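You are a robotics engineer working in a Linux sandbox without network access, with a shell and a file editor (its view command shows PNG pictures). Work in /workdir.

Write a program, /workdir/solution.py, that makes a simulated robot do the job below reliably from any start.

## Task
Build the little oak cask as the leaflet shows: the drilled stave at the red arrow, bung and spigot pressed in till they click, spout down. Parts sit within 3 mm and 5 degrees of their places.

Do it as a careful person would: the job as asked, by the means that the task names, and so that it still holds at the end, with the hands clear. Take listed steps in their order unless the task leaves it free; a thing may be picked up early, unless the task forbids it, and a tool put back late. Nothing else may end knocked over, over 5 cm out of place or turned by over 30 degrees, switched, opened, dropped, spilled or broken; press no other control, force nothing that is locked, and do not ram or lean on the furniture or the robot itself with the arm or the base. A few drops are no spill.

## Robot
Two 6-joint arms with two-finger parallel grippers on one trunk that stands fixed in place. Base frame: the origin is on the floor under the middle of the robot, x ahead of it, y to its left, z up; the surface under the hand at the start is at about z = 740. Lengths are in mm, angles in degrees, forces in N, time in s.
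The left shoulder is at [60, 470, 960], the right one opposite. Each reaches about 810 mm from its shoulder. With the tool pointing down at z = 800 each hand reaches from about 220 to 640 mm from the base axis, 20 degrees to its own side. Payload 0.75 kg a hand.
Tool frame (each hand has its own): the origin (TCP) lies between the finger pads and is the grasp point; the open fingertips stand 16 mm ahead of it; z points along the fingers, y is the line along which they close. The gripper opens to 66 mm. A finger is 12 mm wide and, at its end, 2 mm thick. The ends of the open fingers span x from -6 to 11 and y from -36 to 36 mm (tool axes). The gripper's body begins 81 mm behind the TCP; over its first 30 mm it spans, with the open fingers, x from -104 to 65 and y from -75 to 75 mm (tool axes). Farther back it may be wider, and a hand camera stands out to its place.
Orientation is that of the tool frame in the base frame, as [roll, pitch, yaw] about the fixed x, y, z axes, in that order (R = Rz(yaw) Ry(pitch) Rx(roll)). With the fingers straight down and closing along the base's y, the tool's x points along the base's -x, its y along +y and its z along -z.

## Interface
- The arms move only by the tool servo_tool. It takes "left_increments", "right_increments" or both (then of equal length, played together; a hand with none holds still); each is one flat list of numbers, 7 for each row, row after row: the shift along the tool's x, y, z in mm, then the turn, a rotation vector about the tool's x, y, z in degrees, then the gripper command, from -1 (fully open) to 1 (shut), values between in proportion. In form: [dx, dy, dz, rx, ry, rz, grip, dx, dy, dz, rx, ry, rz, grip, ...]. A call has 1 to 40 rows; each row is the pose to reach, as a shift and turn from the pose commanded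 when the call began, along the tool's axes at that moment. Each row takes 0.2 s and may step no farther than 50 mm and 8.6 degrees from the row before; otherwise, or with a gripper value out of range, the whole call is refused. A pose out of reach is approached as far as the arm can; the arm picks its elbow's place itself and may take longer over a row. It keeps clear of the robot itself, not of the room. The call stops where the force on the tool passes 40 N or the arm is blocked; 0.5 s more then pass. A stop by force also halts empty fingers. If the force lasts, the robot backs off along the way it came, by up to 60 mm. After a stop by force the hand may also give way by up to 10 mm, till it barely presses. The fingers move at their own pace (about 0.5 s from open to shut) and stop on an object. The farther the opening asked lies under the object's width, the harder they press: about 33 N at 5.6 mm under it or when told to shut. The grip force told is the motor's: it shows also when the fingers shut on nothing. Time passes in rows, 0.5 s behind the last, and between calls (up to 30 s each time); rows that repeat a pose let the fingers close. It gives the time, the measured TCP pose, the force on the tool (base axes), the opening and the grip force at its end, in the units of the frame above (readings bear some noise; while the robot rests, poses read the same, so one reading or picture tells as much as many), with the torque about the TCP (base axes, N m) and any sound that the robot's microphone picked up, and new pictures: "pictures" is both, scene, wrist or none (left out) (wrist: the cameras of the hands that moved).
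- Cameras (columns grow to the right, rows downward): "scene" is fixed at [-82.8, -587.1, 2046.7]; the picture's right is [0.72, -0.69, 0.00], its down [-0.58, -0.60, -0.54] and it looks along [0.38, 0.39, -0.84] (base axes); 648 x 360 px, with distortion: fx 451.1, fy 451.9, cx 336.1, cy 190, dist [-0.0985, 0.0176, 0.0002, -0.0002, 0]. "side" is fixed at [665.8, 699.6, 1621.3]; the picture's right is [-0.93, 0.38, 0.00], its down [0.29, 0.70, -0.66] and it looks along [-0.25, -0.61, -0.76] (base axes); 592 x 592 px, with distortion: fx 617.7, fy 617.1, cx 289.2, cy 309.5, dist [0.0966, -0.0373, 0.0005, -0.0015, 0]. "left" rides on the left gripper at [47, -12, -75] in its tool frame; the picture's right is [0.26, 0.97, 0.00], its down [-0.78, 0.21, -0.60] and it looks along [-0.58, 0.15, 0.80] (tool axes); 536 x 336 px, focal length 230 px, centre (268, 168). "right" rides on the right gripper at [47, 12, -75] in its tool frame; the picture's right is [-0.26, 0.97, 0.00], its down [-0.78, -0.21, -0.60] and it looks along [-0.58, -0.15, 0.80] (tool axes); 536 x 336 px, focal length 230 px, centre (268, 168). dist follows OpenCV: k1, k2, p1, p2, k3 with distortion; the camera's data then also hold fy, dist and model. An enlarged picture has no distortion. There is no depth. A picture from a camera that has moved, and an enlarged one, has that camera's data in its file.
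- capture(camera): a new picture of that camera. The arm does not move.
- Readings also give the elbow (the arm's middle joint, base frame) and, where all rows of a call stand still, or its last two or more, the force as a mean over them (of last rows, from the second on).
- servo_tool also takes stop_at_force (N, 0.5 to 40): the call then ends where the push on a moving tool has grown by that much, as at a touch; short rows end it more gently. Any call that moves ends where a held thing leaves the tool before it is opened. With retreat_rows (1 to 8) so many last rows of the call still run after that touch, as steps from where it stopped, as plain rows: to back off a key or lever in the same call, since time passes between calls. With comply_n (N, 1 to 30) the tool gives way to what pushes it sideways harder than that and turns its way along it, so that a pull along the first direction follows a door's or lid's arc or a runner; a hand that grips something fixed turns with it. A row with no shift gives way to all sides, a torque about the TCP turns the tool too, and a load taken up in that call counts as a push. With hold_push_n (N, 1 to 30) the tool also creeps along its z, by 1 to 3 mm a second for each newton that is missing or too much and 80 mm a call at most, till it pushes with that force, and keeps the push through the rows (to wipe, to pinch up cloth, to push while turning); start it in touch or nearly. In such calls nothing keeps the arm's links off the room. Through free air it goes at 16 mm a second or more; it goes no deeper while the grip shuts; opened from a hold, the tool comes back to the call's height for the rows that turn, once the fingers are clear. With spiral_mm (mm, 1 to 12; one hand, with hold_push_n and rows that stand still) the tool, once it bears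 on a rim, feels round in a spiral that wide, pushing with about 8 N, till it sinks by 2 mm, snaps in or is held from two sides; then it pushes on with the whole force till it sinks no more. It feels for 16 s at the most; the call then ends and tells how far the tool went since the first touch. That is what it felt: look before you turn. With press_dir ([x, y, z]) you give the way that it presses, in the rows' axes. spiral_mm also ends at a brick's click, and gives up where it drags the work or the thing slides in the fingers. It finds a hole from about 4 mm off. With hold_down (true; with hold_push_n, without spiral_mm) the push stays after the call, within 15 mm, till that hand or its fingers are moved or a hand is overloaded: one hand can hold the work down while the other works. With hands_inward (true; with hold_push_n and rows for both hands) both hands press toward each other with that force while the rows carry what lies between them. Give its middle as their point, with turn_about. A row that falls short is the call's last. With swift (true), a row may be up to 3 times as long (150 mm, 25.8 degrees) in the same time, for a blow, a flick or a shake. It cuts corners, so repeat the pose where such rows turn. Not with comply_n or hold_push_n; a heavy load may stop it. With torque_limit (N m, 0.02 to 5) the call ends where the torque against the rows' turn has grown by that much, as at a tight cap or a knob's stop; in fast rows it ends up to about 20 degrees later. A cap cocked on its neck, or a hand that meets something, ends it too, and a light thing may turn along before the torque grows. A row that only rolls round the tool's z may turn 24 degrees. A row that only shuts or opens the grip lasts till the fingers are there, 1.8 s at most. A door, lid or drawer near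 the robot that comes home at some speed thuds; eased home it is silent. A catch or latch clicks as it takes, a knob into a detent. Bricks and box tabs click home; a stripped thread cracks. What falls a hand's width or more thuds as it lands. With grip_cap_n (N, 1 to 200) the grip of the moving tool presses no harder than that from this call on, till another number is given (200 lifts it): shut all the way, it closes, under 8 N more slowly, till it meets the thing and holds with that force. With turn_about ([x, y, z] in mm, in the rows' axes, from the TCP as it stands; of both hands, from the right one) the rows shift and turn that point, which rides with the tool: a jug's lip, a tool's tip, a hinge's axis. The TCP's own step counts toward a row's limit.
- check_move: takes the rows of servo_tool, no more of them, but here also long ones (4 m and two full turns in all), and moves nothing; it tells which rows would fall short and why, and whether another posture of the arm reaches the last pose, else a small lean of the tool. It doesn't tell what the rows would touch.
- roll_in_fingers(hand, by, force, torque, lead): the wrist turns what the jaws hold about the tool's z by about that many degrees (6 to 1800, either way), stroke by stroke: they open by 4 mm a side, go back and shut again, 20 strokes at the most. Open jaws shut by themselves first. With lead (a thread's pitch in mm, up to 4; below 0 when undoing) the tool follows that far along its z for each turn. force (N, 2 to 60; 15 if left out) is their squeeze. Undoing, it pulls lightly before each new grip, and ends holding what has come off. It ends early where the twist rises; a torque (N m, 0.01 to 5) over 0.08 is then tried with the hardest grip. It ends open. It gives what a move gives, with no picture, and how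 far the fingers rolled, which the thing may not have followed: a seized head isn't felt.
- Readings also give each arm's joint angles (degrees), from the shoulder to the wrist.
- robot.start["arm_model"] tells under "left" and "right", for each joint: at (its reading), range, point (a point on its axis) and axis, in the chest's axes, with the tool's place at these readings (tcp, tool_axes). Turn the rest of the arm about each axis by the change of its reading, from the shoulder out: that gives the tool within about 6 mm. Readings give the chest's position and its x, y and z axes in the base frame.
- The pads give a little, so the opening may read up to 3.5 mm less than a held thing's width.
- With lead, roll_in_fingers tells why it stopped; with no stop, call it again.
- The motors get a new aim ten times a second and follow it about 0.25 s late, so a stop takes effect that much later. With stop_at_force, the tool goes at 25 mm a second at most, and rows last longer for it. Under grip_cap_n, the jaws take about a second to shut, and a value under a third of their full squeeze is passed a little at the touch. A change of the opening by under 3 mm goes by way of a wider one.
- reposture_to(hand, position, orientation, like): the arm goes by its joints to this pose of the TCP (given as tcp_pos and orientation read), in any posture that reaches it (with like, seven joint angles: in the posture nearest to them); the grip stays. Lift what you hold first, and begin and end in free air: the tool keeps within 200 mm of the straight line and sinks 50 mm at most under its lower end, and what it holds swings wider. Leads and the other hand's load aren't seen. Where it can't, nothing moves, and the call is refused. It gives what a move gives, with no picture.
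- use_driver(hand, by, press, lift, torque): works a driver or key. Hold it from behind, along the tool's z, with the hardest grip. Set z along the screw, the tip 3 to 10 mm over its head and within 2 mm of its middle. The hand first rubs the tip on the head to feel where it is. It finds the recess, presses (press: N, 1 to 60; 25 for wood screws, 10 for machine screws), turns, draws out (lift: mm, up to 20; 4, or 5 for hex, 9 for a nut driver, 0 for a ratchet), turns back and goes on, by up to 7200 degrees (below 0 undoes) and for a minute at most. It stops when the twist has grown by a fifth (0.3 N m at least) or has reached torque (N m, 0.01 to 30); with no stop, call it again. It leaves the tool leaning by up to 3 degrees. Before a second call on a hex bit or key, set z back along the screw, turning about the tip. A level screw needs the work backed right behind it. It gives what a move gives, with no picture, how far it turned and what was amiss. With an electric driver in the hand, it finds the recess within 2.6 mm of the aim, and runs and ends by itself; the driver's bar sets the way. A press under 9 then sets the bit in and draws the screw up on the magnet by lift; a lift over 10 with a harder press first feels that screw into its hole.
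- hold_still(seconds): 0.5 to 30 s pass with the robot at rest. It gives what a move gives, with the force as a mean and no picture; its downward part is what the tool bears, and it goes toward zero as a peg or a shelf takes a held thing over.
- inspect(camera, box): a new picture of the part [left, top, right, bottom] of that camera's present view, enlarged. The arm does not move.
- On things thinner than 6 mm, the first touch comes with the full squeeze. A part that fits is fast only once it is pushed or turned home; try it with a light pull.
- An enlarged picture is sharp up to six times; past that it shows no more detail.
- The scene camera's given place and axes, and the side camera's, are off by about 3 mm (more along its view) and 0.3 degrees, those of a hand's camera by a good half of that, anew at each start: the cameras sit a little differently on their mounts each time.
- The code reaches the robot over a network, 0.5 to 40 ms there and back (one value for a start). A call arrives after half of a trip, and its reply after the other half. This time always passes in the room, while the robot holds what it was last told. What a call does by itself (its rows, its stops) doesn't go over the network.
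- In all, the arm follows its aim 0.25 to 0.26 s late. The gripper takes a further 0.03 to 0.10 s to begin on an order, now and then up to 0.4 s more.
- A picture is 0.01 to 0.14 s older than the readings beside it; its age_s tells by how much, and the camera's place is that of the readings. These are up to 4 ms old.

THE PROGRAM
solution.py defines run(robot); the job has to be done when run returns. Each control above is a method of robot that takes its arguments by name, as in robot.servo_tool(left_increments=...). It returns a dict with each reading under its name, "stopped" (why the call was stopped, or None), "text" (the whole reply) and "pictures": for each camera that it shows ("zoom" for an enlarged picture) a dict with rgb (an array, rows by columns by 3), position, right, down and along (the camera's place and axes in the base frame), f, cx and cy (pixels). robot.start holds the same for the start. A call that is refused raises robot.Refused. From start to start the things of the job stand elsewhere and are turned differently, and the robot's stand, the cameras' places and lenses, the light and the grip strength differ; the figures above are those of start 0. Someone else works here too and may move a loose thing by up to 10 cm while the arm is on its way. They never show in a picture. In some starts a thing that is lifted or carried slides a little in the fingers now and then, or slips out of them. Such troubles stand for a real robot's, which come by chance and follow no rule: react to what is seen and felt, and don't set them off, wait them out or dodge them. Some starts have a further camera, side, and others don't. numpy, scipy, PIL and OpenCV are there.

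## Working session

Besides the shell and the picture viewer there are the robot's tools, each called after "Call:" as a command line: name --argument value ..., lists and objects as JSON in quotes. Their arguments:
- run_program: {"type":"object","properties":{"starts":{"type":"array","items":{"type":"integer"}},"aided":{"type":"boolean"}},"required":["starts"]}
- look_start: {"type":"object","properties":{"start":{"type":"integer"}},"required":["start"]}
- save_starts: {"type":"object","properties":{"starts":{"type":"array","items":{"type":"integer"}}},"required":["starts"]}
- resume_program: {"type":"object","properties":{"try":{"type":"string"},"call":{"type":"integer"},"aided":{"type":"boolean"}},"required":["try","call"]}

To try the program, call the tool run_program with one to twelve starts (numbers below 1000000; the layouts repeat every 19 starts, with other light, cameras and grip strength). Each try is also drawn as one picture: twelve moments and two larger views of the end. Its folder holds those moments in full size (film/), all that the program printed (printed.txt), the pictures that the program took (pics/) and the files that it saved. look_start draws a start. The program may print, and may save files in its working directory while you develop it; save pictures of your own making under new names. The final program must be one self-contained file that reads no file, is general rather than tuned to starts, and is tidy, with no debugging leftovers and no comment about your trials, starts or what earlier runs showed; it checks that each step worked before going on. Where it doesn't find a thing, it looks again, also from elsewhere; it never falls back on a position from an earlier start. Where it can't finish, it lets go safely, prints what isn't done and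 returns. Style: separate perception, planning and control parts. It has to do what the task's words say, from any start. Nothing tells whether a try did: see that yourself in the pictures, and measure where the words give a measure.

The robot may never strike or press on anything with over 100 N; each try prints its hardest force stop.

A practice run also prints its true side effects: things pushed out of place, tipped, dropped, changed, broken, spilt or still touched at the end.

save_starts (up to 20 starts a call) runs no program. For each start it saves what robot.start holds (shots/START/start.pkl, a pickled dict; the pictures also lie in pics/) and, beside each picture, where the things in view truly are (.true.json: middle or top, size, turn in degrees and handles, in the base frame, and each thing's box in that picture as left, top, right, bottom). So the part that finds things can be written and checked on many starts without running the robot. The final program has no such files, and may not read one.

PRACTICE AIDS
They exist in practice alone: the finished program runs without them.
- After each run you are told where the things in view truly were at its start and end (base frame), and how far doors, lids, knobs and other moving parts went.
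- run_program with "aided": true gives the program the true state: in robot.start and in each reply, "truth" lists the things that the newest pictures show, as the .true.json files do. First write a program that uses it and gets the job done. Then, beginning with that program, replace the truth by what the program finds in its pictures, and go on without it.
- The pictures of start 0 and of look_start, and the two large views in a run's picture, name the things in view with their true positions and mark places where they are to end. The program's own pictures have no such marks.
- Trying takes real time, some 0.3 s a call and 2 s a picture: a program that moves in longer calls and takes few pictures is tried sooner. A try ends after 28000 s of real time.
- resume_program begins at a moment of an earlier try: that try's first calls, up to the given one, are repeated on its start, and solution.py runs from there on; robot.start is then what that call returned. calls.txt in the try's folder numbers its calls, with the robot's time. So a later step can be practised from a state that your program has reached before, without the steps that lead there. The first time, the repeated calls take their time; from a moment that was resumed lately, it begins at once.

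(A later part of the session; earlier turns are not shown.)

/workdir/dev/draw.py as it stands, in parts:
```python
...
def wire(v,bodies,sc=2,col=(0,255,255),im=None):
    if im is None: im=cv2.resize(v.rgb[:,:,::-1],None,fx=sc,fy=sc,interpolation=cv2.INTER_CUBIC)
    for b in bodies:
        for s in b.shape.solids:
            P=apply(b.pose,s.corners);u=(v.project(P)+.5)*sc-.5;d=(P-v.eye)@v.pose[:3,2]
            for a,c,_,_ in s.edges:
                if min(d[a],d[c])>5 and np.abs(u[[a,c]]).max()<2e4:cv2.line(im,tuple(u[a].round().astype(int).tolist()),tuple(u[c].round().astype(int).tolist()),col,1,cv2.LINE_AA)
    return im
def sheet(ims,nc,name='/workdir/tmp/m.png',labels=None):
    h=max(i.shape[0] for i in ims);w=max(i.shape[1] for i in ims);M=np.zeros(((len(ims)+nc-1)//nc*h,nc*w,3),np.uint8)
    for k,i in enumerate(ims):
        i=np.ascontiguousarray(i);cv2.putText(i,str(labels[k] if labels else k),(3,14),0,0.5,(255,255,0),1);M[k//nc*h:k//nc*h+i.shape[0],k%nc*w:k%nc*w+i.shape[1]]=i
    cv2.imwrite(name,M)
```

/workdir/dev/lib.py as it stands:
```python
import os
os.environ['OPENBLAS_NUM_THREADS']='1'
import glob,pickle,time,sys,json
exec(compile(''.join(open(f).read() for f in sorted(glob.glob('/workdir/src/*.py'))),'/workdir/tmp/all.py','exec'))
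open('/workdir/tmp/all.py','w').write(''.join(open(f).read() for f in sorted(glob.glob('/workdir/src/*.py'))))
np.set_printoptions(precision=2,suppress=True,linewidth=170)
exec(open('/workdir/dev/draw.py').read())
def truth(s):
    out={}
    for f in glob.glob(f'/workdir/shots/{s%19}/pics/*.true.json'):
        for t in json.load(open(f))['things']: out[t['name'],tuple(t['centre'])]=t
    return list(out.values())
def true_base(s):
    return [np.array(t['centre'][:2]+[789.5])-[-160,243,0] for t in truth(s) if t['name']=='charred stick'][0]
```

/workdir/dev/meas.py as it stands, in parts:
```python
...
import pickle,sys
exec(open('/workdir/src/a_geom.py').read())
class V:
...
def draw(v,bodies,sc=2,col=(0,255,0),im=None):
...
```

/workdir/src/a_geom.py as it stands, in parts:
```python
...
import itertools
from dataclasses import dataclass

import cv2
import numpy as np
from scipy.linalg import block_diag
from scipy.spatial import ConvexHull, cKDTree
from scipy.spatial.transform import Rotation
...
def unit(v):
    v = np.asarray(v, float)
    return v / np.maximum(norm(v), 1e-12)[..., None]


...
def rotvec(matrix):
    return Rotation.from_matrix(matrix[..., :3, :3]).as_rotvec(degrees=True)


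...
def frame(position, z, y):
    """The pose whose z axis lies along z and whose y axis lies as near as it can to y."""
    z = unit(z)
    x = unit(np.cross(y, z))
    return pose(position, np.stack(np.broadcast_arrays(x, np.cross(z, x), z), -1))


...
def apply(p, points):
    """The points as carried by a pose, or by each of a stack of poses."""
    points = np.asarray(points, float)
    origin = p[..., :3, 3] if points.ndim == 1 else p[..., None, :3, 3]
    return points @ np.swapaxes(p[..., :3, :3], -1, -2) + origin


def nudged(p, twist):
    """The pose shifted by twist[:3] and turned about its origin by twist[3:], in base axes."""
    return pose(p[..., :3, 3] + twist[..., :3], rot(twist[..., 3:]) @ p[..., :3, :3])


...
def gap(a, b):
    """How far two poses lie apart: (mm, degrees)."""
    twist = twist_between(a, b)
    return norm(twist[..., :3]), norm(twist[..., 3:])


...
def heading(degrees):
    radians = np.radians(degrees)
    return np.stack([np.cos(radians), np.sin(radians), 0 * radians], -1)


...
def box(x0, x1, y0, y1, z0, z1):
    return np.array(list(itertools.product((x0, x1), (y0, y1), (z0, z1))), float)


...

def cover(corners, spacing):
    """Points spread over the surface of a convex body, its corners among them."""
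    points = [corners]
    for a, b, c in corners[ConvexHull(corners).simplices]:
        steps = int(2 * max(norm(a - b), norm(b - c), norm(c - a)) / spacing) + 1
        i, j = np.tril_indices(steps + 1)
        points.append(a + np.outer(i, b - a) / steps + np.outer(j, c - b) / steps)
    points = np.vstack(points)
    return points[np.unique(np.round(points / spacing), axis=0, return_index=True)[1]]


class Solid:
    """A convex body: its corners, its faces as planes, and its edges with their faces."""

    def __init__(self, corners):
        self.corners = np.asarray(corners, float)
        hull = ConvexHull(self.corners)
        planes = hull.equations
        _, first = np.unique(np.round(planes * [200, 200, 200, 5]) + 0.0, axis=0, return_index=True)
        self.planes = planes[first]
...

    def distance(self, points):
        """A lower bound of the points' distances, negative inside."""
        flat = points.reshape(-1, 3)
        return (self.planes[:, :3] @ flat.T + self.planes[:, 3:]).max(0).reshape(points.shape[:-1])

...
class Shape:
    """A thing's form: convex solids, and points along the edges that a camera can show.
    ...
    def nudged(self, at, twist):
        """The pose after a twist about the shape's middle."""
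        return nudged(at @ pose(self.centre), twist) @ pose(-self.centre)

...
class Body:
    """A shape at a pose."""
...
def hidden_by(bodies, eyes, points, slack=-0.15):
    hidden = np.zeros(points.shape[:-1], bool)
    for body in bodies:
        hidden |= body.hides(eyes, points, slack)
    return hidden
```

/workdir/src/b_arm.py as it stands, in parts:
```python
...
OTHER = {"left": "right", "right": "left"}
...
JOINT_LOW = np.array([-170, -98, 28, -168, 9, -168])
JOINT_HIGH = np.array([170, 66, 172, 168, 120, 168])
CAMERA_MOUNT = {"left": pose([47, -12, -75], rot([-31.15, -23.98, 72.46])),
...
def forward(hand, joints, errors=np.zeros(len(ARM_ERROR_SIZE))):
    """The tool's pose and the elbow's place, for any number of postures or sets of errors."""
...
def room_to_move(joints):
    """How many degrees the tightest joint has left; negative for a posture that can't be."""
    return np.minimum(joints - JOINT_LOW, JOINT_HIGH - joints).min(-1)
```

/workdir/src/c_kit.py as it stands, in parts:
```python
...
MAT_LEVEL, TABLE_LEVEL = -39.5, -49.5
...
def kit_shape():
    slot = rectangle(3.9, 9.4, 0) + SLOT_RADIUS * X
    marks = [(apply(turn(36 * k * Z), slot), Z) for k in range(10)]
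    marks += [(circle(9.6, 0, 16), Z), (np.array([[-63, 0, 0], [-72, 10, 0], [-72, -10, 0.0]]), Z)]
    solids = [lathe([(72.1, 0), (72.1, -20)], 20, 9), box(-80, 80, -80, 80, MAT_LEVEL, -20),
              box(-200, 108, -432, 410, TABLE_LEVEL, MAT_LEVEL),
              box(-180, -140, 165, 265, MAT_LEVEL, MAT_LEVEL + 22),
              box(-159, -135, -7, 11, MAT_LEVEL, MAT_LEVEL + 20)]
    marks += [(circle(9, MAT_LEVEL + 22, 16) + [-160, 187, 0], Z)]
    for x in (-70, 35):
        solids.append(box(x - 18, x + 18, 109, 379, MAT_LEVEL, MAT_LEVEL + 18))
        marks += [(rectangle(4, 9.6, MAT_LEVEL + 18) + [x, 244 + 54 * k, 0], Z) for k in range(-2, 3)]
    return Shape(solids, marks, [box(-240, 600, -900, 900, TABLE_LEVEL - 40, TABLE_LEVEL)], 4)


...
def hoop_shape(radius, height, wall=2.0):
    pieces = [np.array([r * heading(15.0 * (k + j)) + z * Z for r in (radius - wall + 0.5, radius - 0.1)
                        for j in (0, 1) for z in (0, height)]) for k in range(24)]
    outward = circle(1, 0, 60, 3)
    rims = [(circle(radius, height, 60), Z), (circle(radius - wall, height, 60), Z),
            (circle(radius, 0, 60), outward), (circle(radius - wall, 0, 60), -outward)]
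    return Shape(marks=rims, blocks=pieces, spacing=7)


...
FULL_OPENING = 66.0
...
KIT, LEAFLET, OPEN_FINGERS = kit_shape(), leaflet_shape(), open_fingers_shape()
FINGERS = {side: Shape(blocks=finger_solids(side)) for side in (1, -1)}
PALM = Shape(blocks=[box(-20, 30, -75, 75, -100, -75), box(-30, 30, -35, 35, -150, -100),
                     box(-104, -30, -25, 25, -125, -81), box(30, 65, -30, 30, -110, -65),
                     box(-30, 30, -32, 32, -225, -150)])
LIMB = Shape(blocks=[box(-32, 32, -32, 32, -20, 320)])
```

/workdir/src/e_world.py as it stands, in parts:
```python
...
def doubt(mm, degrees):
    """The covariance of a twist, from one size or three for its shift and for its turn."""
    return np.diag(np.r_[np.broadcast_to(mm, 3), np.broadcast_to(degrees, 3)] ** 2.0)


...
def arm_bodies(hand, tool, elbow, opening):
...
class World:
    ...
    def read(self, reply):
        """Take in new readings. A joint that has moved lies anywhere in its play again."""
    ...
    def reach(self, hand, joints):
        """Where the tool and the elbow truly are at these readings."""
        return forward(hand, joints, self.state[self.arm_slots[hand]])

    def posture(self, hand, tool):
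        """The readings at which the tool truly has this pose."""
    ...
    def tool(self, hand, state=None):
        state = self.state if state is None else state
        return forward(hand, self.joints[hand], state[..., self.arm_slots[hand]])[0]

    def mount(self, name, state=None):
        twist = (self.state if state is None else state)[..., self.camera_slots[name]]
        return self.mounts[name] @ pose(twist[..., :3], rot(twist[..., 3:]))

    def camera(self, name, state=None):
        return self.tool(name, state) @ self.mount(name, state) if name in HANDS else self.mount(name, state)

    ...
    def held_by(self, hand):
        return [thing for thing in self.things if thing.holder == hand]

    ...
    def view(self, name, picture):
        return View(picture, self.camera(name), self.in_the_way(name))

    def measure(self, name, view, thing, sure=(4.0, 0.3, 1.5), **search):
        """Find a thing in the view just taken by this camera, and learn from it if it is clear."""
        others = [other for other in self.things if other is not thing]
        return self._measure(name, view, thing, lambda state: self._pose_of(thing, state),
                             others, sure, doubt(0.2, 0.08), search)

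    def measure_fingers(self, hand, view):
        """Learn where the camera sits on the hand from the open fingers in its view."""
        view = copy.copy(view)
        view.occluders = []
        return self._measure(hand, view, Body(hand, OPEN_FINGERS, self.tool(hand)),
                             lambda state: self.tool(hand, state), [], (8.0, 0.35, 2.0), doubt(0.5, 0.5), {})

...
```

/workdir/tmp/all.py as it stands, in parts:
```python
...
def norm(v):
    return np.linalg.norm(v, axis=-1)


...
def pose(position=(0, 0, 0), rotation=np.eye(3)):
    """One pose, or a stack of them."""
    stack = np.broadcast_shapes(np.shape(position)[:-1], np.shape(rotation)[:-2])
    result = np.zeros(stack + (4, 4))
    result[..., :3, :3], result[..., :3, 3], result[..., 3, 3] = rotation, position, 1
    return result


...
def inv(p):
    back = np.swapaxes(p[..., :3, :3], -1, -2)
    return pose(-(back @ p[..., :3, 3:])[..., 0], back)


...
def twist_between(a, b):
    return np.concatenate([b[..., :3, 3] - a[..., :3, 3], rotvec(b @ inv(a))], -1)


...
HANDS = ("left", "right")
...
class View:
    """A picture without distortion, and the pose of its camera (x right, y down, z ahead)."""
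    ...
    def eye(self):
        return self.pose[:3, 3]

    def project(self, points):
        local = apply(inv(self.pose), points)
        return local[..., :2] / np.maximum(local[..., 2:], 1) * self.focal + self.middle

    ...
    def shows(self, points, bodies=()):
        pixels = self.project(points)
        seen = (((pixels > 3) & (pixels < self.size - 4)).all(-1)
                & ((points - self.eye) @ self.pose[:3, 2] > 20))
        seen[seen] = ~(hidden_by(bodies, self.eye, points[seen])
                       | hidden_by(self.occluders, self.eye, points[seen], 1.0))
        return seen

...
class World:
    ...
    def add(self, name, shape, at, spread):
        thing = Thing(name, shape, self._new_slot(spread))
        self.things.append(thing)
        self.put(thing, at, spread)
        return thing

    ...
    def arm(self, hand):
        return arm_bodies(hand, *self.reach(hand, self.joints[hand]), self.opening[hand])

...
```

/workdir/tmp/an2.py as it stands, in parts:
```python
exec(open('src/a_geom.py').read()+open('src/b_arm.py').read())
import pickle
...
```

View /workdir/tmp/m.png

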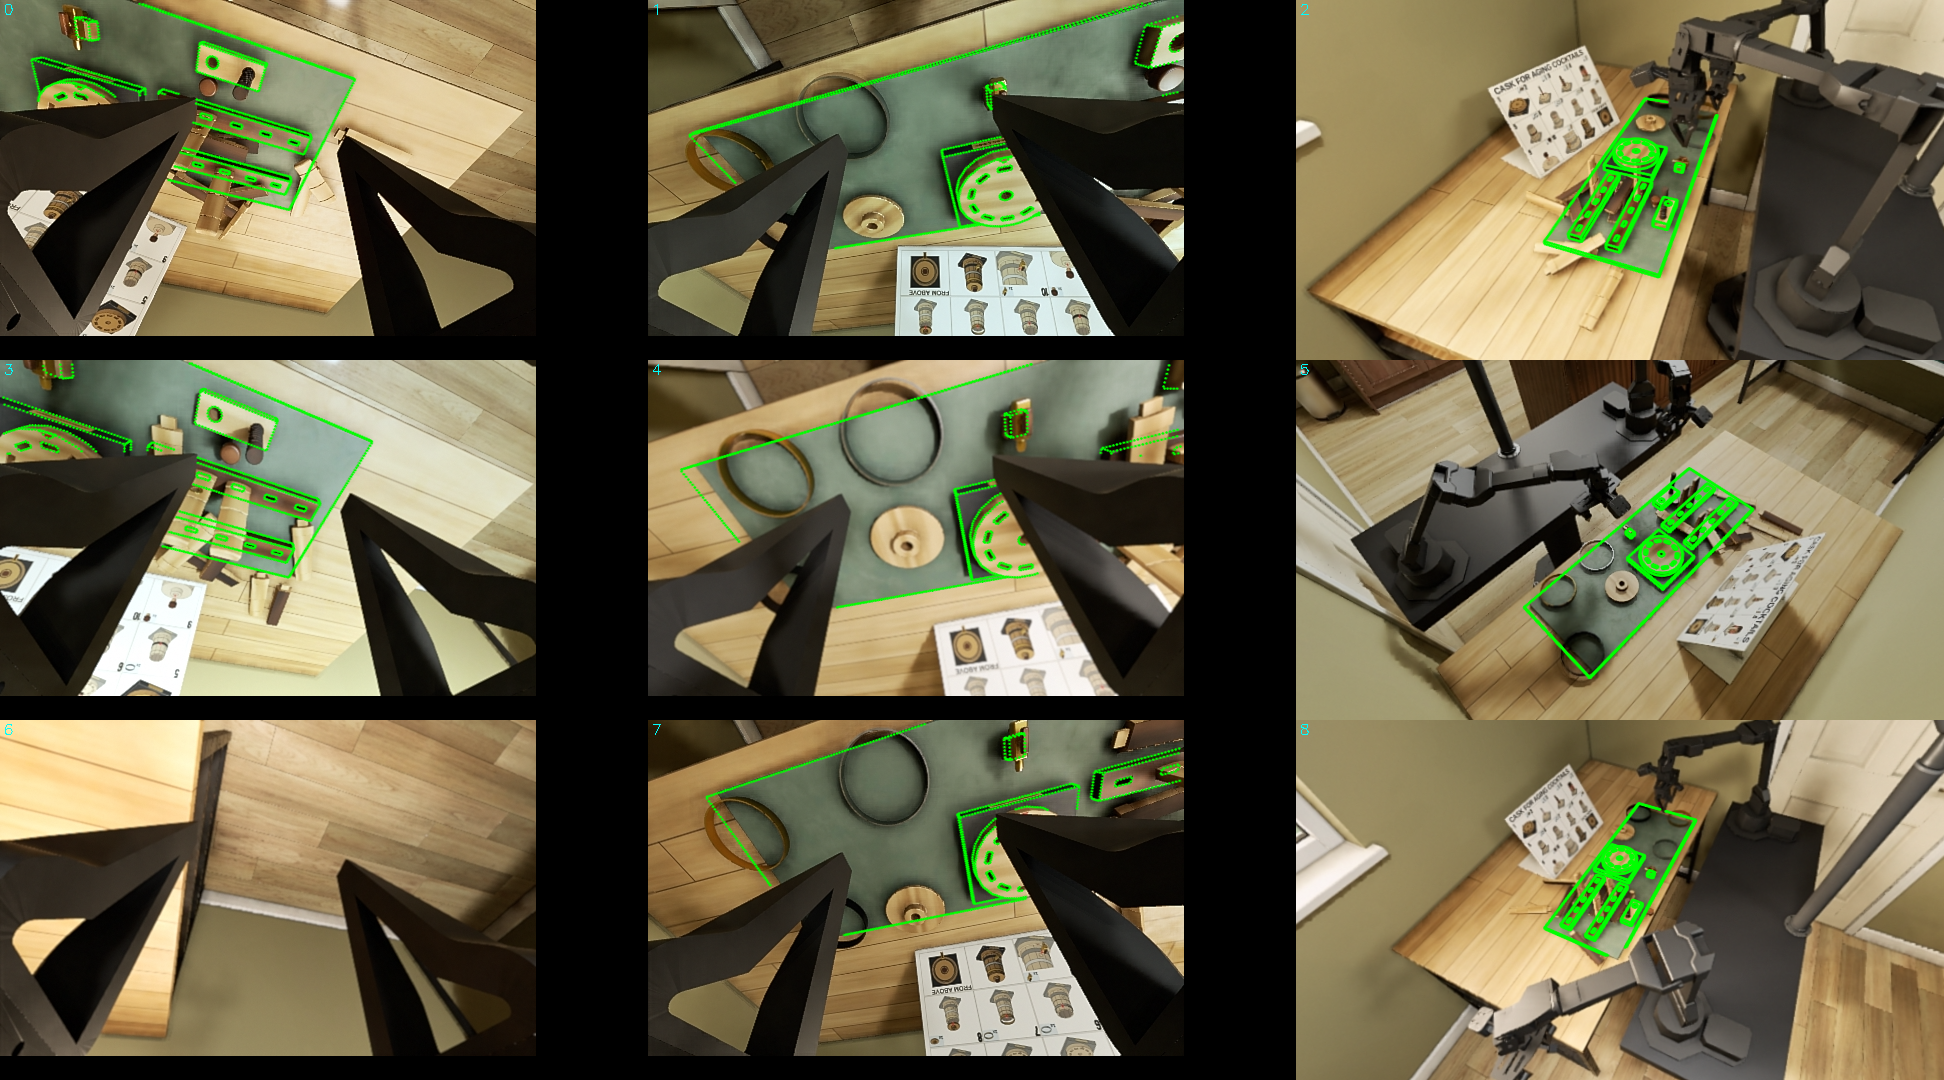

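```bash
cd /workdir; sed -i 's/box(-200, 108, -432, 410,/box(-200, 108, -410, 410,/' src/c_kit.py; cat > tmp/t2.py <<'E'
exec(open('dev/lib.py').read())
for s in (0,17):
    d=pickle.load(open(f'shots/{s}/start.pkl','rb'));t=time.time()
    w=World(d);kit=w.add('kit',KIT,pose(true_base(s)),doubt([3,3,2],[.1,.1,.3]))
    for h in HANDS: w.measure_fingers(h,w.view(h,d['pictures'][h]))
    fs=sorted(glob.glob(f'runs/007_start{s}/cal_*.pkl'),key=lambda f:pickle.load(open(f,'rb'))['read']['clock']);E=[];M=[]
    for f in fs:
        c=pickle.load(open(f,'rb'));w.read(c['read'])
        h=min(HANDS,key=lambda h:norm(np.array(c['read'][h+'_tcp_pos'])-c['position']))
        v=w.view(h,c);a=inv(kit.pose)@w.tool(h);r=w.measure(h,v,kit);e=twist_between(a,inv(kit.pose)@w.tool(h))
        if len(E)<6 or not r:print(f[-14:],h,e,r and (round(r.score),round(r.share,2),round(r.lead)))
        E.append(e)
    print('rms',np.sqrt((np.array(E)[16:]**2).mean(0)),'max',np.abs(np.array(E)[16:]).max(0),time.time()-t)
    for h in HANDS:print(h,w.state[w.arm_slots[h]],w.state[w.camera_slots[h]])
E
python3 tmp/t2.py
```

```text
l_right_00.pkl right [-7.49 15.4   5.24 -0.7  -1.01  0.82] (187, np.float64(0.59), 187)
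l_right_01.pkl right [ 7.38 -3.27 -6.29 -2.16 -1.62 -1.44] (172, np.float64(0.59), 172)
l_right_02.pkl right [-3.83 -2.9   0.24  0.56  0.88 -0.14] (230, np.float64(0.69), 230)
l_right_03.pkl right [-0.46 -0.24 -1.5  -0.06 -0.01  0.24] (137, np.float64(0.55), 137)
l_right_04.pkl right [ 0.56 -0.98 -4.73 -0.26  0.88  0.44] (148, np.float64(0.59), 148)
l_right_05.pkl right [-1.27  2.05  1.27 -0.08 -0.21  0.72] (155, np.float64(0.54), 155)
rms [1.05 1.14 1.02 0.26 0.3  0.48] max [2.82 3.34 2.28 0.56 0.75 1.17] 14.693549394607544
left [ 0.59  0.03 -0.62 -1.53  0.16  1.94  0.24  0.02  0.04 -0.35  0.14 -0.38  0.98 -2.61  2.08  0.09  0.41 -1.39 -1.11 -1.46  0.01  0.12  0.37] [ 0.03 -0.35 -0.93 -0.07 -0.02  0.12]
right [ 1.3  -0.19 -0.53 -4.6  -1.15  3.29  0.    0.    0.   -0.    0.    0.   -2.35  4.78  0.21 -0.66  0.56 -1.72 -2.54 -1.38 -0.07  0.07  0.16] [ 2.15  2.06  0.2  -0.11 -0.   -0.15]
l_right_00.pkl right [-1.77 -1.09  0.36 -2.86 -1.52  3.44] (152, np.float64(0.52), 152)
l_right_01.pkl right [ 2.43  1.88 -0.12  0.63 -0.3   0.26] (146, np.float64(0.52), 146)
l_right_02.pkl right [-0.54  0.19  0.03 -0.02  0.08 -0.16] (205, np.float64(0.61), 205)
l_right_03.pkl right [ 0.27 -0.59 -1.46  0.1   0.26  0.11] (107, np.float64(0.48), 107)
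l_right_04.pkl right [ 1.28 -1.53 -1.78 -0.02  0.37  0.15] (131, np.float64(0.56), 131)
l_right_05.pkl right [-0.75  1.16  0.59  0.   -0.24  0.14] (182, np.float64(0.57), 182)
al_left_08.pkl left [0. 0. 0. 0. 0. 0.] None
rms [0.96 0.82 0.82 0.72 0.2  0.3 ] max [5.04 3.74 3.67 4.73 1.09 1.82] 14.724044799804688
left [-0.9   0.33 -0.17  3.21  2.81  1.09  0.04 -0.   -0.   -0.1  -0.02 -0.01  4.92 -2.44  1.19  0.18  0.25 -0.01  0.16 -0.41  0.04 -0.12 -0.02] [-0.83 -0.12  0.85  0.09 -0.14  0.03]
right [ 0.26  0.23  0.47 -0.79  0.33 -3.73  0.    0.   -0.    0.    0.    0.    0.92  0.8   1.72  0.08 -0.03  0.03 -0.7  -1.36  0.15 -0.14  0.02] [ 0.51  0.18 -1.18 -0.15  0.02 -0.16]
```

```bash
cd /workdir
python3 - <<'E'
s=open('src/a_geom.py').read()
s=s.replace('''    def distance(self, points):
        """A lower bound''','''    @cached_property
    def skin(self):
        """Points spread over the surface, the corners among them."""
        spacing, points = np.clip(self.radius / 8, 2.5, 18), [self.corners]
        for a, b, c in self.corners[ConvexHull(self.corners).simplices]:
            steps = int(2 * max(norm(a - b), norm(b - c), norm(c - a)) / spacing) + 1
            i, j = np.tril_indices(steps + 1)
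            points.append(a + np.outer(i, b - a) / steps + np.outer(j, c - b) / steps)
        points = np.vstack(points)
        return points[np.unique(np.round(points / spacing), axis=0, return_index=True)[1]]

    def distance(self, points):
        """A lower bound''')
i=s.index('def cover(');j=s.index('class Solid:')
s=s[:i]+s[j:]
s=s.replace('from dataclasses import dataclass\n','from dataclasses import dataclass\nfrom functools import cached_property\n')
s=s.replace('from scipy.spatial import Convex','from scipy.sparse.csgraph import dijkstra\nfrom scipy.spatial import Convex')
open('src/a_geom.py','w').write(s)
s=open('src/b_arm.py').read()
s=s.replace('168, 120, 168]','168, 105, 168]')
open('src/b_arm.py','w').write(s)
s=open('src/c_kit.py').read()
s=s.replace('blocks=pieces, spacing=7)','blocks=pieces, spacing=7, slim=True)')
s+='''STAND = Body("stand", Shape(blocks=[box(-300, 200, -650, 650, 700, 840), box(-40, 140, 380, 560, 840, 1000),
                                    box(-40, 140, -560, -380, 840, 1000)]), np.eye(4))
'''
open('src/c_kit.py','w').write(s)
E
cat > src/g_plan.py <<'E'


# ======================================================================================
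# Planning: clearances, routes and viewpoints.
# ======================================================================================

FAR = 25.0
TRAVEL_CLEARANCE = 14.0
JOINT_COST = np.array([1, 1, 1, 0.5, 0.6, 0.35])
REST = {"left": np.array([-15.0, -30, 105, 0, 85, 0]), "right": np.array([15.0, -30, 105, 0, 85, 0])}


def clearance(shape, poses, obstacles, far=FAR):
    """For each pose of a shape, its least distance from the obstacles, up to far."""
    least = np.full(len(poses), far)
    middles = apply(poses, shape.centre)
    for obstacle in obstacles:
        near = np.flatnonzero(norm(middles - obstacle.centre) < shape.radius + obstacle.shape.radius + far)
        if not len(near):
            continue
        relative = inv(obstacle.pose) @ poses[near]
        for piece in shape.bulk:
            centres = apply(relative, piece.centre)
            for solid in obstacle.shape.bulk:
                close = (solid.distance(centres) < piece.radius + least[near]) & (least[near] > -6)
                if close.any():
                    found = solid.distance(apply(relative[close], piece.skin)).min(1)
                    least[near[close]] = np.minimum(least[near[close]], found)
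    return least


def hand_clearance(tools, opening, obstacles):
    """The room around a hand at each pose; its body has to keep farther off than its fingers."""
    fingers = [clearance(FINGERS[side], tools @ pose(np.multiply.outer(side * opening / 2, Y)), obstacles)
               for side in (1, -1)]
    return np.min([*fingers, clearance(PALM, tools, obstacles, FAR + 6) - 6], 0)


class Planner:
    def __init__(self, world):
        self.world = world
        self.random = np.random.default_rng(1)
        self.keep_out = []

    def room(self, without=()):
        """Everything that is in nobody's hand."""
        return [thing for thing in self.world.things
                if thing.holder is None and thing not in without] + self.keep_out

    def surroundings(self, hand, without=()):
        """The room, the other arm and what that holds."""
        return (self.room(without) + self.world.arm(OTHER[hand])
                + [thing for thing in self.world.held_by(OTHER[hand]) if thing not in without])

    def arm_clearance(self, hand, joints, obstacles, opening=None):
        """The room around the arm and what it holds, in each of these postures."""
        world = self.world
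        opening = world.opening[hand] if opening is None else opening
        tools, elbows = world.reach(hand, joints)
        forearms = arm_bodies(hand, tools, elbows, 0)[3].pose
        gaps = [hand_clearance(tools, opening, obstacles + [STAND]),
                clearance(LIMB, forearms, obstacles, FAR + 10) - 10]
        gaps += [clearance(thing.shape, tools @ inv(world.tool(hand)) @ thing.pose, obstacles + [STAND])
                 for thing in world.held_by(hand)]
        return np.min(gaps, 0)

    def line(self, hand, tools):
        """Postures that lead the tool straight through these poses, or None if there are none."""
        steps = []
        for a, b in zip([self.world.tool(hand), *tools], tools):
            mm, degrees = gap(a, b)
            count = int(max(mm / 12, degrees / 4)) + 1
            steps += list(nudged(a, np.outer(np.arange(1, count + 1) / count, twist_between(a, b))))
        joints = np.vstack([self.world.joints[hand], self.world.posture(hand, np.array(steps))])
        smooth = np.abs(np.diff(joints, axis=0)).max() < 25
        return joints[1:] if smooth and room_to_move(joints[1:]).min() > -4 else None

    def route(self, hand, goal, opening=None):
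        """Postures that lead to the goal clear of everything, or None."""
        start, obstacles = self.world.joints[hand], self.surroundings(hand)
        ends = np.array([start, goal])
        tight = np.minimum(self.arm_clearance(hand, ends, obstacles, opening), TRAVEL_CLEARANCE) - 1.5
        end_tools = self.world.reach(hand, ends)[0]

        def passable(a, b):
            steps = np.linspace(a, b, int(np.abs((b - a) * JOINT_COST).sum() / 2.5) + 3)
            away = norm(self.world.reach(hand, steps)[0][:, None, :3, 3] - end_tools[:, :3, 3])
            needed = np.minimum((tight + np.maximum(away - 15, 0) / 5).min(1), TRAVEL_CLEARANCE)
            return (self.arm_clearance(hand, steps, obstacles, opening) >= needed).all()

        if passable(start, goal):
            return ends[1:]
        backed = [pose(up * Z) @ tool @ pose(-back * Z) for tool in end_tools
                  for up, back in ((0, 50), (50, 0), (120, 0), (50, 70), (200, 0), (120, 120))]
        between = start + self.random.random((40, 1)) * (goal - start)
        between += self.random.normal([0, -18, 0, 0, 0, 0], [12, 14, 18, 20, 20, 25], (40, 6))
        stops = np.vstack([self.world.posture(hand, np.array(backed)), between, REST[hand]])
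        stops = np.clip(stops, JOINT_LOW, JOINT_HIGH)
        stops = np.vstack([ends, stops[self.arm_clearance(hand, stops, obstacles, opening) >= tight.min()]])
        costs, known = norm((stops[:, None] - stops) * JOINT_COST) + 5, set()
        costs[0, 1] = costs[1, 0] = np.inf
        for _ in range(150):
            before = dijkstra(costs, indices=1, return_predecessors=True)[1]
            if before[0] < 0:
                break
            way = [0]
            while way[-1] != 1:
                way.append(before[way[-1]])
            for a, b in zip(way, way[1:]):
                if (a, b) not in known and not passable(stops[a], stops[b]):
                    costs[a, b] = costs[b, a] = np.inf
                    break
                known.add((a, b))
            else:
                return stops[way[1:]]
        return None

    def viewpoint(self, hand, points, known, scenery, obstacles, distances, elevations, opening=FULL_OPENING):
        """The posture from which the hand's camera adds most to what is known of the points.

        known holds each point's information matrix. Returns (posture, gain) or None.
        """
        world, count = self.world, 2500
        weight = 1 / np.trace(known, axis1=1, axis2=2)
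        targets = points[self.random.choice(len(points), count, p=weight / weight.sum())]
        steep = np.radians(self.random.uniform(*elevations, count))[:, None]
        looks = heading(self.random.uniform(-180, 180, count)) * np.cos(steep) - Z * np.sin(steep)
        eyes = targets - looks * self.random.uniform(*distances, count)[:, None]
        in_picture = np.c_[self.random.uniform([-0.3, -0.5], [0.5, -0.05], (count, 2)), np.ones(count)]
        cameras = frame(eyes, looks, self.random.normal(size=(count, 3))) @ inv(frame(0 * Z, in_picture, Y))
        joints = world.posture(hand, cameras @ inv(world.mount(hand)))
        usable = np.flatnonzero(room_to_move(joints) > 3)[:300]
        joints, cameras = joints[usable], cameras[usable]
        local = apply(inv(cameras), points)
        seen = (np.abs(local[..., :2]) < local[..., 2:] * [1.05, 0.66]).all(-1)
        own = arm_bodies(hand, inv(world.mount(hand)), Z, opening)[1:3]
        own += [Body(hand, thing.shape, inv(world.camera(hand)) @ thing.pose) for thing in world.held_by(hand)]
        seen[seen] = ~hidden_by(own, np.zeros(3), local[seen], 2.0)
        eyes, spots = np.broadcast_arrays(cameras[:, None, :3, 3], points)
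        seen[seen] = ~hidden_by(scenery, eyes[seen], spots[seen])
        gains = (np.linalg.slogdet(known + bearing_information(eyes, spots) * seen[..., None, None])[1]
                 - np.linalg.slogdet(known)[1]).mean(1)
        effort = norm((joints - world.joints[hand]) * JOINT_COST)
        order = np.argsort(-gains * (1 - effort / 900))
        for batch in np.array_split(order, 8):
            if len(batch):
                free = batch[self.arm_clearance(hand, joints[batch], obstacles, opening) >= FAR]
                if len(free):
                    return joints[free[0]], gains[free[0]]
        return None


def bearing_information(eyes, points):
    """What a look from each eye tells of each point's place, in units of a look from 300 mm."""
    rays = points - eyes
    across = np.eye(3) - unit(rays)[..., None] * unit(rays)[..., None, :]
    return across * (300 / np.maximum(norm(rays), 150))[..., None, None] ** 2
E
cat > src/h_control.py <<'E'


# ======================================================================================
# Control: moving the soft arms, working the grippers and taking pictures.
# ======================================================================================

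FRICTION_LAG = np.array([0.26, 0.72, 0.48, 0.2, 0.17, 0.27])
SHUT = 0.0


class Setback(Exception):
    """A step didn't work; the work can go on from a new look at things."""


class Driver:
    """Plays joint paths as servo rows, leading each joint by the lag that friction gives it."""

    def __init__(self, robot, world):
        self.robot, self.world, self.reply = robot, world, robot.start
        self.aim = dict(world.joints)
        self.droop = {hand: np.zeros(6) for hand in HANDS}
        self.opening = {hand: FULL_OPENING for hand in HANDS}
        self.aim_is_known = {hand: False for hand in HANDS}

    def _take(self, reply):
        self.reply = reply
        self.world.read(reply)

    def regain_aim(self, hand):
        """In free air, set the commanded pose to the present one, so that it is known again."""
        if not self.aim_is_known[hand]:
            joints = self.world.joints[hand]
            try:
                self._take(self.robot.reposture_to(hand=hand, position=list(self.reply[hand + "_tcp_pos"]),
                                                   orientation=list(self.reply[hand + "_orientation"])))
                self.aim[hand], self.aim_is_known[hand] = joints, True
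            except self.robot.Refused:
                pass

    def _play(self, hand, aims, **options):
        """Send commanded postures as rows. Returns whether all of them ran."""
        for first in range(0, len(aims), 40):
            rows = inv(forward(hand, self.aim[hand])[0]) @ forward(hand, aims[first:first + 40])[0]
            grip = np.full(len(rows), 1 - 2 * self.opening[hand] / FULL_OPENING)
            increments = np.c_[rows[:, :3, 3], rotvec(rows), grip].ravel().tolist()
            self._take(self.robot.servo_tool(**{hand + "_increments": increments}, **options))
            if self.reply["stopped"]:
                self.aim[hand], self.aim_is_known[hand] = self.world.joints[hand], False
                return False
            self.aim[hand] = aims[first:first + 40][-1]
        return True

    def _in_rows(self, hand, stops, pace):
        """Cut a path into rows of at most pace mm, slower at its two ends."""
        fine = np.vstack([np.linspace(a, b, 40)[1:] for a, b in zip([self.aim[hand], *stops], stops)])
        fine = np.vstack([self.aim[hand], fine])
        tools = forward(hand, fine)[0]
        mm, degrees = gap(tools[:-1], tools[1:])
        effort = np.max([mm / pace, degrees / min(7.5, pace / 3), np.abs(np.diff(fine, axis=0)).max(1) / 11], 0)
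        done = np.r_[0, np.cumsum(effort + 1e-9)]
        marks = np.linspace(0, done[-1], int(done[-1]) + 2)[1:]
        if done[-1] > 1.5:
            marks = np.r_[marks[0] / 3, marks[:-1], done[-1] - marks[0] / 3, done[-1]]
        return np.column_stack([np.interp(marks, done, column) for column in fine.T])

    def follow(self, hand, path, pace=40.0, opening=None, in_touch=False, **options):
        """Lead the readings through these postures. Returns whether the move ran to its end."""
        if opening is not None:
            self.opening[hand] = opening
        path = np.atleast_2d(path)
        steps = np.diff(np.vstack([self.world.joints[hand], path]), axis=0)
        ways = np.clip(steps / 0.12, -1, 1)
        aims = path + FRICTION_LAG * ways - self.droop[hand]
        first = self.world.joints[hand] + (path[0] - self.world.joints[hand]) * 0.05
        stops = np.vstack([first + FRICTION_LAG * ways[0] - self.droop[hand], aims])
        finished = self._play(hand, self._in_rows(hand, stops, pace), **options)
        if finished and not in_touch:
            miss = self.world.joints[hand] - path[-1]
            if np.abs(miss).max() > 3:
                self.aim_is_known[hand] = False
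                return False
            self.droop[hand] += 0.35 * miss * np.abs(ways[-1])
        return finished

    def grip(self, hand, opening):
        self.opening[hand] = opening
        self._play(hand, np.array([self.aim[hand]] * 3))
        return self.world.opening[hand]

    def picture(self, camera, around=None):
        """A new view; with points to look around, an enlarged one of their surroundings."""
        if around is None:
            return self.world.view(camera, self.robot.capture(camera=camera)["pictures"][camera])
        whole = self.world.view(camera, self.robot.start["pictures"][camera])
        pixels = whole.project(around)
        low, high = pixels.min(0), pixels.max(0)
        half = whole.size / 2 * np.clip(((high - low + 16) / whole.size).max(), 1 / 6, 1)
        middle = np.clip((low + high) / 2, half, whole.size - half)
        frame_box = np.r_[middle - half, middle + half].astype(int).tolist()
        return self.world.view(camera, self.robot.inspect(camera=camera, box=frame_box)["pictures"]["zoom"])
E
cat > dev/rec.py <<'E'


# ---- development only: recording
import os,pickle,time
_n=[0]
def save_view(w,name,v,tag=''):
    _n[0]+=1
    d=dict(name=name,rgb=cv2.imencode('.png',v.rgb)[1],f=v.focal,c=v.middle+.5,pose=v.pose,occ=[(b.name,'palm' if b.shape is PALM else 'limb' if b.shape is LIMB else [k for k in FINGERS if FINGERS[k] is b.shape][0],b.pose) for b in v.occluders],things=[(t.name,t.pose,t.holder) for t in w.things],tag=tag,tools={h:w.tool(h) for h in HANDS})
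    pickle.dump(d,open(f'v{_n[0]:03d}.pkl','wb'));return _n[0]
E
cat >> dev/draw.py <<'E'
def load_view(f):
    d=pickle.load(open(f,'rb'))
    v=View(dict(rgb=cv2.imdecode(d['rgb'],1),f=d['f'],cx=d['c'][0],cy=d['c'][1]),d['pose'],[Body(n,{'palm':PALM,'limb':LIMB,**FINGERS}[k],p) for n,k,p in d['occ']]);v.d=d;return v
E
cat > tmp/exp.py <<'E'

def run(robot):
    t0=time.time();c0=time.process_time()
    w=World(robot.start);D=Driver(robot,w);P=Planner(w)
    for h in HANDS:
        w.measure_fingers(h,w.view(h,robot.start['pictures'][h]));D.regain_aim(h)
    for h in HANDS: print(D.follow(h,REST[h]),(w.joints[h]-REST[h]).round(2))
    kit=w.add('kit',KIT,pose([520,0,789.5]),doubt([50,70,4],[.1,.1,2]))
    v=D.picture('scene',box(280,850,-450,450,740,800));f=w.measure('scene',v,kit,samples=8000);print('kit',kit.pose[:3,3].round(1),f and (f.score,f.lead))
    leaf=w.add('leaflet',LEAFLET,kit.pose@pose([190,0,TABLE_LEVEL]),doubt([20,35,2],[.3,1.5,9]))
    f=w.measure('scene',v,leaf);print('leaf',(inv(kit.pose)@leaf.pose)[:3,3].round(),rotvec(leaf.pose).round(1),f and (f.score,f.share,f.lead));save_view(w,'scene',v)
    P.keep_out=[Body('unknown',Shape(blocks=[box(-240,300,-600,700,-50,135)]),kit.pose)]
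    for h,ys,n in(('left',(70,540),8),('right',(-440,-60),4)):
        g=np.array([[x,y,-30] for x in np.arange(-220,201,52) for y in np.arange(ys[0],ys[1]+1,52)]);pts=apply(kit.pose,g)
        known=np.tile(np.eye(3)*.08,(len(pts),1,1))
        for k in range(n):
            t=time.process_time()
            q,gain=P.viewpoint(h,pts,known,[kit,leaf],P.surroundings(h),(260,380),(40,85),FULL_OPENING)
            r=P.route(h,q);t1=time.process_time()-t
            if r is None:print('no route');continue
            ok=D.follow(h,r);v=D.picture(h)
            if k<3:w.measure_fingers(h,v)
            f=w.measure(h,v,kit);g=w.measure(h,v,leaf) if k<2 else None
            seen=v.shows(pts,[kit,leaf]);known+=bearing_information(v.eye,pts)*seen[:,None,None]
            print(h,save_view(w,h,v),ok,len(r),round(gain,2),seen.sum(),(w.joints[h]-q).round(1),f and (round(f.score),round(f.lead)),round(t1,1),file=open('log.txt','a'))
        D.follow(h,P.route(h,REST[h]))
    v=D.picture('scene',apply(kit.pose,box(-220,200,70,540,-50,-20)));w.measure('scene',v,kit);save_view(w,'scene',v)
    print(round(time.time()-t0),round(time.process_time()-c0),D.reply['clock'])
E
cat src/*.py dev/rec.py tmp/exp.py > solution.py; python3 - <<'E'
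exec(open('/workdir/dev/lib.py').read())
d=pickle.load(open('shots/0/start.pkl','rb'));w=World(d);P=Planner(w)
kit=w.add('kit',KIT,pose(true_base(0)),doubt(1,1));leaf=w.add('leaflet',LEAFLET,kit.pose@pose([190,0,TABLE_LEVEL]),doubt([20,35,2],[.3,1.5,9]))
print(forward('left',REST['left'])[0],[len(s.skin) for x in(PALM,LIMB,FINGERS[1]) for s in x.bulk],P.arm_clearance('left',REST['left'][None],P.surroundings('left')))
pts=apply(kit.pose,np.array([[x,y,-30] for x in np.arange(-220,201,52) for y in np.arange(70,541,52)]));known=np.tile(np.eye(3)*.08,(len(pts),1,1))
t=time.time();q,g=P.viewpoint('left',pts,known,[kit,leaf],P.surroundings('left'),(260,380),(40,85));print(q,g,time.time()-t);print(P.route('left',q),time.time()-t)
D=Driver(type('R',(),dict(start=d)),w);print(D._in_rows('left',q[None],40).shape)
E
```

```text
[[  -0.91    0.26    0.33  310.84]
 [   0.24    0.97   -0.09  402.79]
 [  -0.34    0.     -0.94 1139.48]
 [   0.      0.      0.      1.  ]] [256, 522, 474, 474, 450, 338, 265, 433] [25.]
[-24.45   5.16  99.17 -14.65  81.49  -8.08] 2.491479994416678 0.09298038482666016
[[-24.45   5.16  99.17 -14.65  81.49  -8.08]] 0.10261392593383789
(5, 6)
```

Call:
run_program --starts '[3,13]'

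```text
start 3: the program ran to its end; ended at 72 s after 33 calls; force stops 0; side effects: none; picture: runs/010_start3/film.png
truly, at the start (base frame, mm): tap stave middle [447.0, 120.0, 836.0], turned -90.0 degrees; oak stave middle [445.0, 21.0, 766.0], turned -88.0 degrees; oak stave middle [600.0, 325.0, 756.0], turned 38.0 degrees; oak stave middle [552.0, 228.0, 836.0], turned -90.0 degrees; oak stave middle [490.0, 257.0, 756.0], turned -172.0 degrees; oak stave middle [500.0, 198.0, 773.0], turned -169.0 degrees; oak stave middle [645.0, 87.0, 789.0], turned 103.0 degrees; oak stave middle [405.0, 393.0, 746.0], turned 117.0 degrees; oak stave middle [403.0, 349.0, 754.0], turned 118.0 degrees; oak stave middle [447.0, 174.0, 836.0], turned -90.0 degrees; iron hoop middle [548.0, -435.0, 760.0], turned 79.0 degrees; steel hoop middle [359.0, -235.0, 758.0], turned 86.0 degrees; brass hoop middle [340.0, -442.0, 756.0], turned -22.0 degrees; charred stick middle [358.0, 173.0, 813.0], turned -90.0 degrees; cask lid middle [554.0, -257.0, 766.0], turned -176.0 degrees; cork bung middle [358.0, 117.0, 771.0], turned -90.0 degrees
truly, at the end (base frame, mm): tap stave middle [447.0, 120.0, 836.0], turned -90.0 degrees; oak stave middle [445.0, 21.0, 766.0], turned -88.0 degrees; oak stave middle [600.0, 325.0, 756.0], turned 38.0 degrees; oak stave middle [552.0, 228.0, 836.0], turned -90.0 degrees; oak stave middle [490.0, 257.0, 756.0], turned -172.0 degrees; oak stave middle [500.0, 198.0, 773.0], turned -169.0 degrees; oak stave middle [645.0, 87.0, 789.0], turned 103.0 degrees; oak stave middle [405.0, 393.0, 746.0], turned 117.0 degrees; oak stave middle [403.0, 349.0, 754.0], turned 118.0 degrees; oak stave middle [447.0, 174.0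, 836.0], turned -90.0 degrees; iron hoop middle [548.0, -435.0, 760.0], turned 79.0 degrees; steel hoop middle [359.0, -235.0, 758.0], turned 86.0 degrees; brass hoop middle [340.0, -442.0, 756.0], turned -22.0 degrees; charred stick middle [358.0, 173.0, 813.0], turned -90.0 degrees; cask lid middle [554.0, -257.0, 766.0], turned -176.0 degrees; cork bung middle [358.0, 117.0, 771.0], turned -90.0 degrees
True [-0.61  0.    0.48  0.47  0.42 -0.52]
True [ 0.11  0.15  0.27 -0.07  0.28  0.2 ]
kit [520.9 -63.7 789.3] (np.float64(72.56376514247485), np.float64(72.56376514247485))
leaf [183.  -1. -44.] [-0.   0.8 10.8] (np.float64(55.4123430068312), np.float64(0.7670584835747699), np.float64(55.4123430068312))
84 8 71.9

start 13: the program ran to its end; ended at 101 s after 34 calls; force stops 0; side effects: none; picture: runs/010_start13/film.png
truly, at the start (base frame, mm): tap stave middle [453.0, 120.0, 836.0], turned -90.0 degrees; oak stave middle [401.0, 131.0, 756.0], turned 176.0 degrees; oak stave middle [723.0, 296.0, 749.0], turned -64.0 degrees; oak stave middle [616.0, 201.0, 756.0], turned -173.0 degrees; oak stave middle [552.0, 174.0, 836.0], turned -90.0 degrees; oak stave middle [679.0, 127.0, 762.0], turned -85.0 degrees; oak stave middle [581.0, 129.0, 766.0], turned 0.0 degrees; oak stave middle [440.0, 349.0, 753.0], turned -112.0 degrees; oak stave middle [447.0, 228.0, 836.0], turned -90.0 degrees; oak stave middle [498.0, 140.0, 756.0], turned -173.0 degrees; iron hoop middle [584.0, -418.0, 760.0], turned -75.0 degrees; steel hoop middle [367.0, -238.0, 758.0], turned -78.0 degrees; brass hoop middle [386.0, -469.0, 758.0], turned -139.0 degrees; charred stick middle [358.0, 173.0, 813.0], turned -90.0 degrees; cask lid middle [592.0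, -257.0, 766.0], turned 175.0 degrees; cork bung middle [293.0, 113.0, 754.0], turned -179.0 degrees
truly, at the end (base frame, mm): tap stave middle [453.0, 120.0, 836.0], turned -90.0 degrees; oak stave middle [401.0, 131.0, 756.0], turned 176.0 degrees; oak stave middle [723.0, 296.0, 749.0], turned -64.0 degrees; oak stave middle [616.0, 201.0, 756.0], turned -173.0 degrees; oak stave middle [552.0, 174.0, 836.0], turned -90.0 degrees; oak stave middle [679.0, 127.0, 762.0], turned -85.0 degrees; oak stave middle [581.0, 129.0, 766.0], turned 0.0 degrees; oak stave middle [440.0, 349.0, 753.0], turned -112.0 degrees; oak stave middle [447.0, 228.0, 836.0], turned -90.0 degrees; oak stave middle [498.0, 140.0, 756.0], turned -173.0 degrees; iron hoop middle [584.0, -418.0, 760.0], turned -75.0 degrees; steel hoop middle [367.0, -238.0, 758.0], turned -78.0 degrees; brass hoop middle [386.0, -469.0, 758.0], turned -139.0 degrees; charred stick middle [358.0, 173.0, 813.0], turned -90.0 degrees; cask lid middle [592.0, -257.0, 766.0], turned 175.0 degrees; cork bung middle [293.0, 113.0, 754.0], turned -179.0 degrees
True [-0.41 -0.07  0.37  0.04  0.5  -0.11]
True [ 0.28  0.32 -0.12 -0.19  0.5   0.28]
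kit [514.6 -73.4 790.5] (np.float64(48.08118801041422), np.float64(46.58132091381844))
leaf [201.  -9. -38.] [ 0.   1.3 -1.9] (np.float64(61.161276838724284), np.float64(0.8415875496555061), np.float64(28.784960181000407))
102 8 100.8
```

```bash
cd /workdir; cat runs/010_start3/log.txt | sed 's/np.float64//g'; cat > tmp/t3.py <<'E'
exec(open('dev/lib.py').read())
ims=[]
for f in sorted(glob.glob(sys.argv[1]+'/v*.pkl'))[:12]:
    v=load_view(f);B=[Body(n,{'kit':KIT,'leaflet':LEAFLET}[n],p) for n,p,h in v.d['things']]
    im=draw(v,B,1)
    if v.d['name']=='scene':wire(v,v.occluders+[STAND],1,im=im)
    ims.append(im)
sheet(ims,3)
E
python3 tmp/t3.py runs/010_start3
```

```text
left 2 True 1 2.35 52 [ 0.2  0.8  0.8 -0.  -0.5  0.1] (205, 77) 0.1
left 3 True 1 1.62 54 [0.1 1.  0.2 0.1 0.1 0.5] (95, 75) 0.1
left 4 True 1 0.91 49 [ 0.2  0.2 -0.1  0.1 -0.1 -0.2] (111, 111) 0.1
left 5 True 1 0.68 55 [ 0.1  0.4  0.2 -0.6  0.   0.2] (162, 162) 0.1
left 6 True 1 0.5 52 [-0.   0.5  0.1  0.1 -0.1 -0.4] (239, 131) 0.1
left 7 True 1 0.41 66 [-0.4 -1.1 -0.2 -1.   0.2  0.9] (153, 83) 0.1
left 8 True 1 0.33 52 [ 0.   0.4  0.5  0.4 -0.3 -0.5] (56, 56) 0.1
left 9 True 1 0.29 51 [ 0.2  0.7 -0.4 -0.1  0.2  0.2] (66, 66) 0.1
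right 10 True 1 3.08 52 [ 0.1  1.1  0.5  0.  -0.1 -0.2] (90, 22) 0.1
right 11 True 1 2.16 56 [-0.3  0.2  0.2  0.4  0.4 -0.1] (120, 120) 0.1
right 12 True 1 1.0 50 [ 0.1 -0.3  0.2 -0.4 -0.2  0.3] (62, 62) 0.1
right 13 True 1 0.78 58 [-0.2 -0.5  0.2  0.1 -0.5 -0.2] (113, 113) 0.1
```

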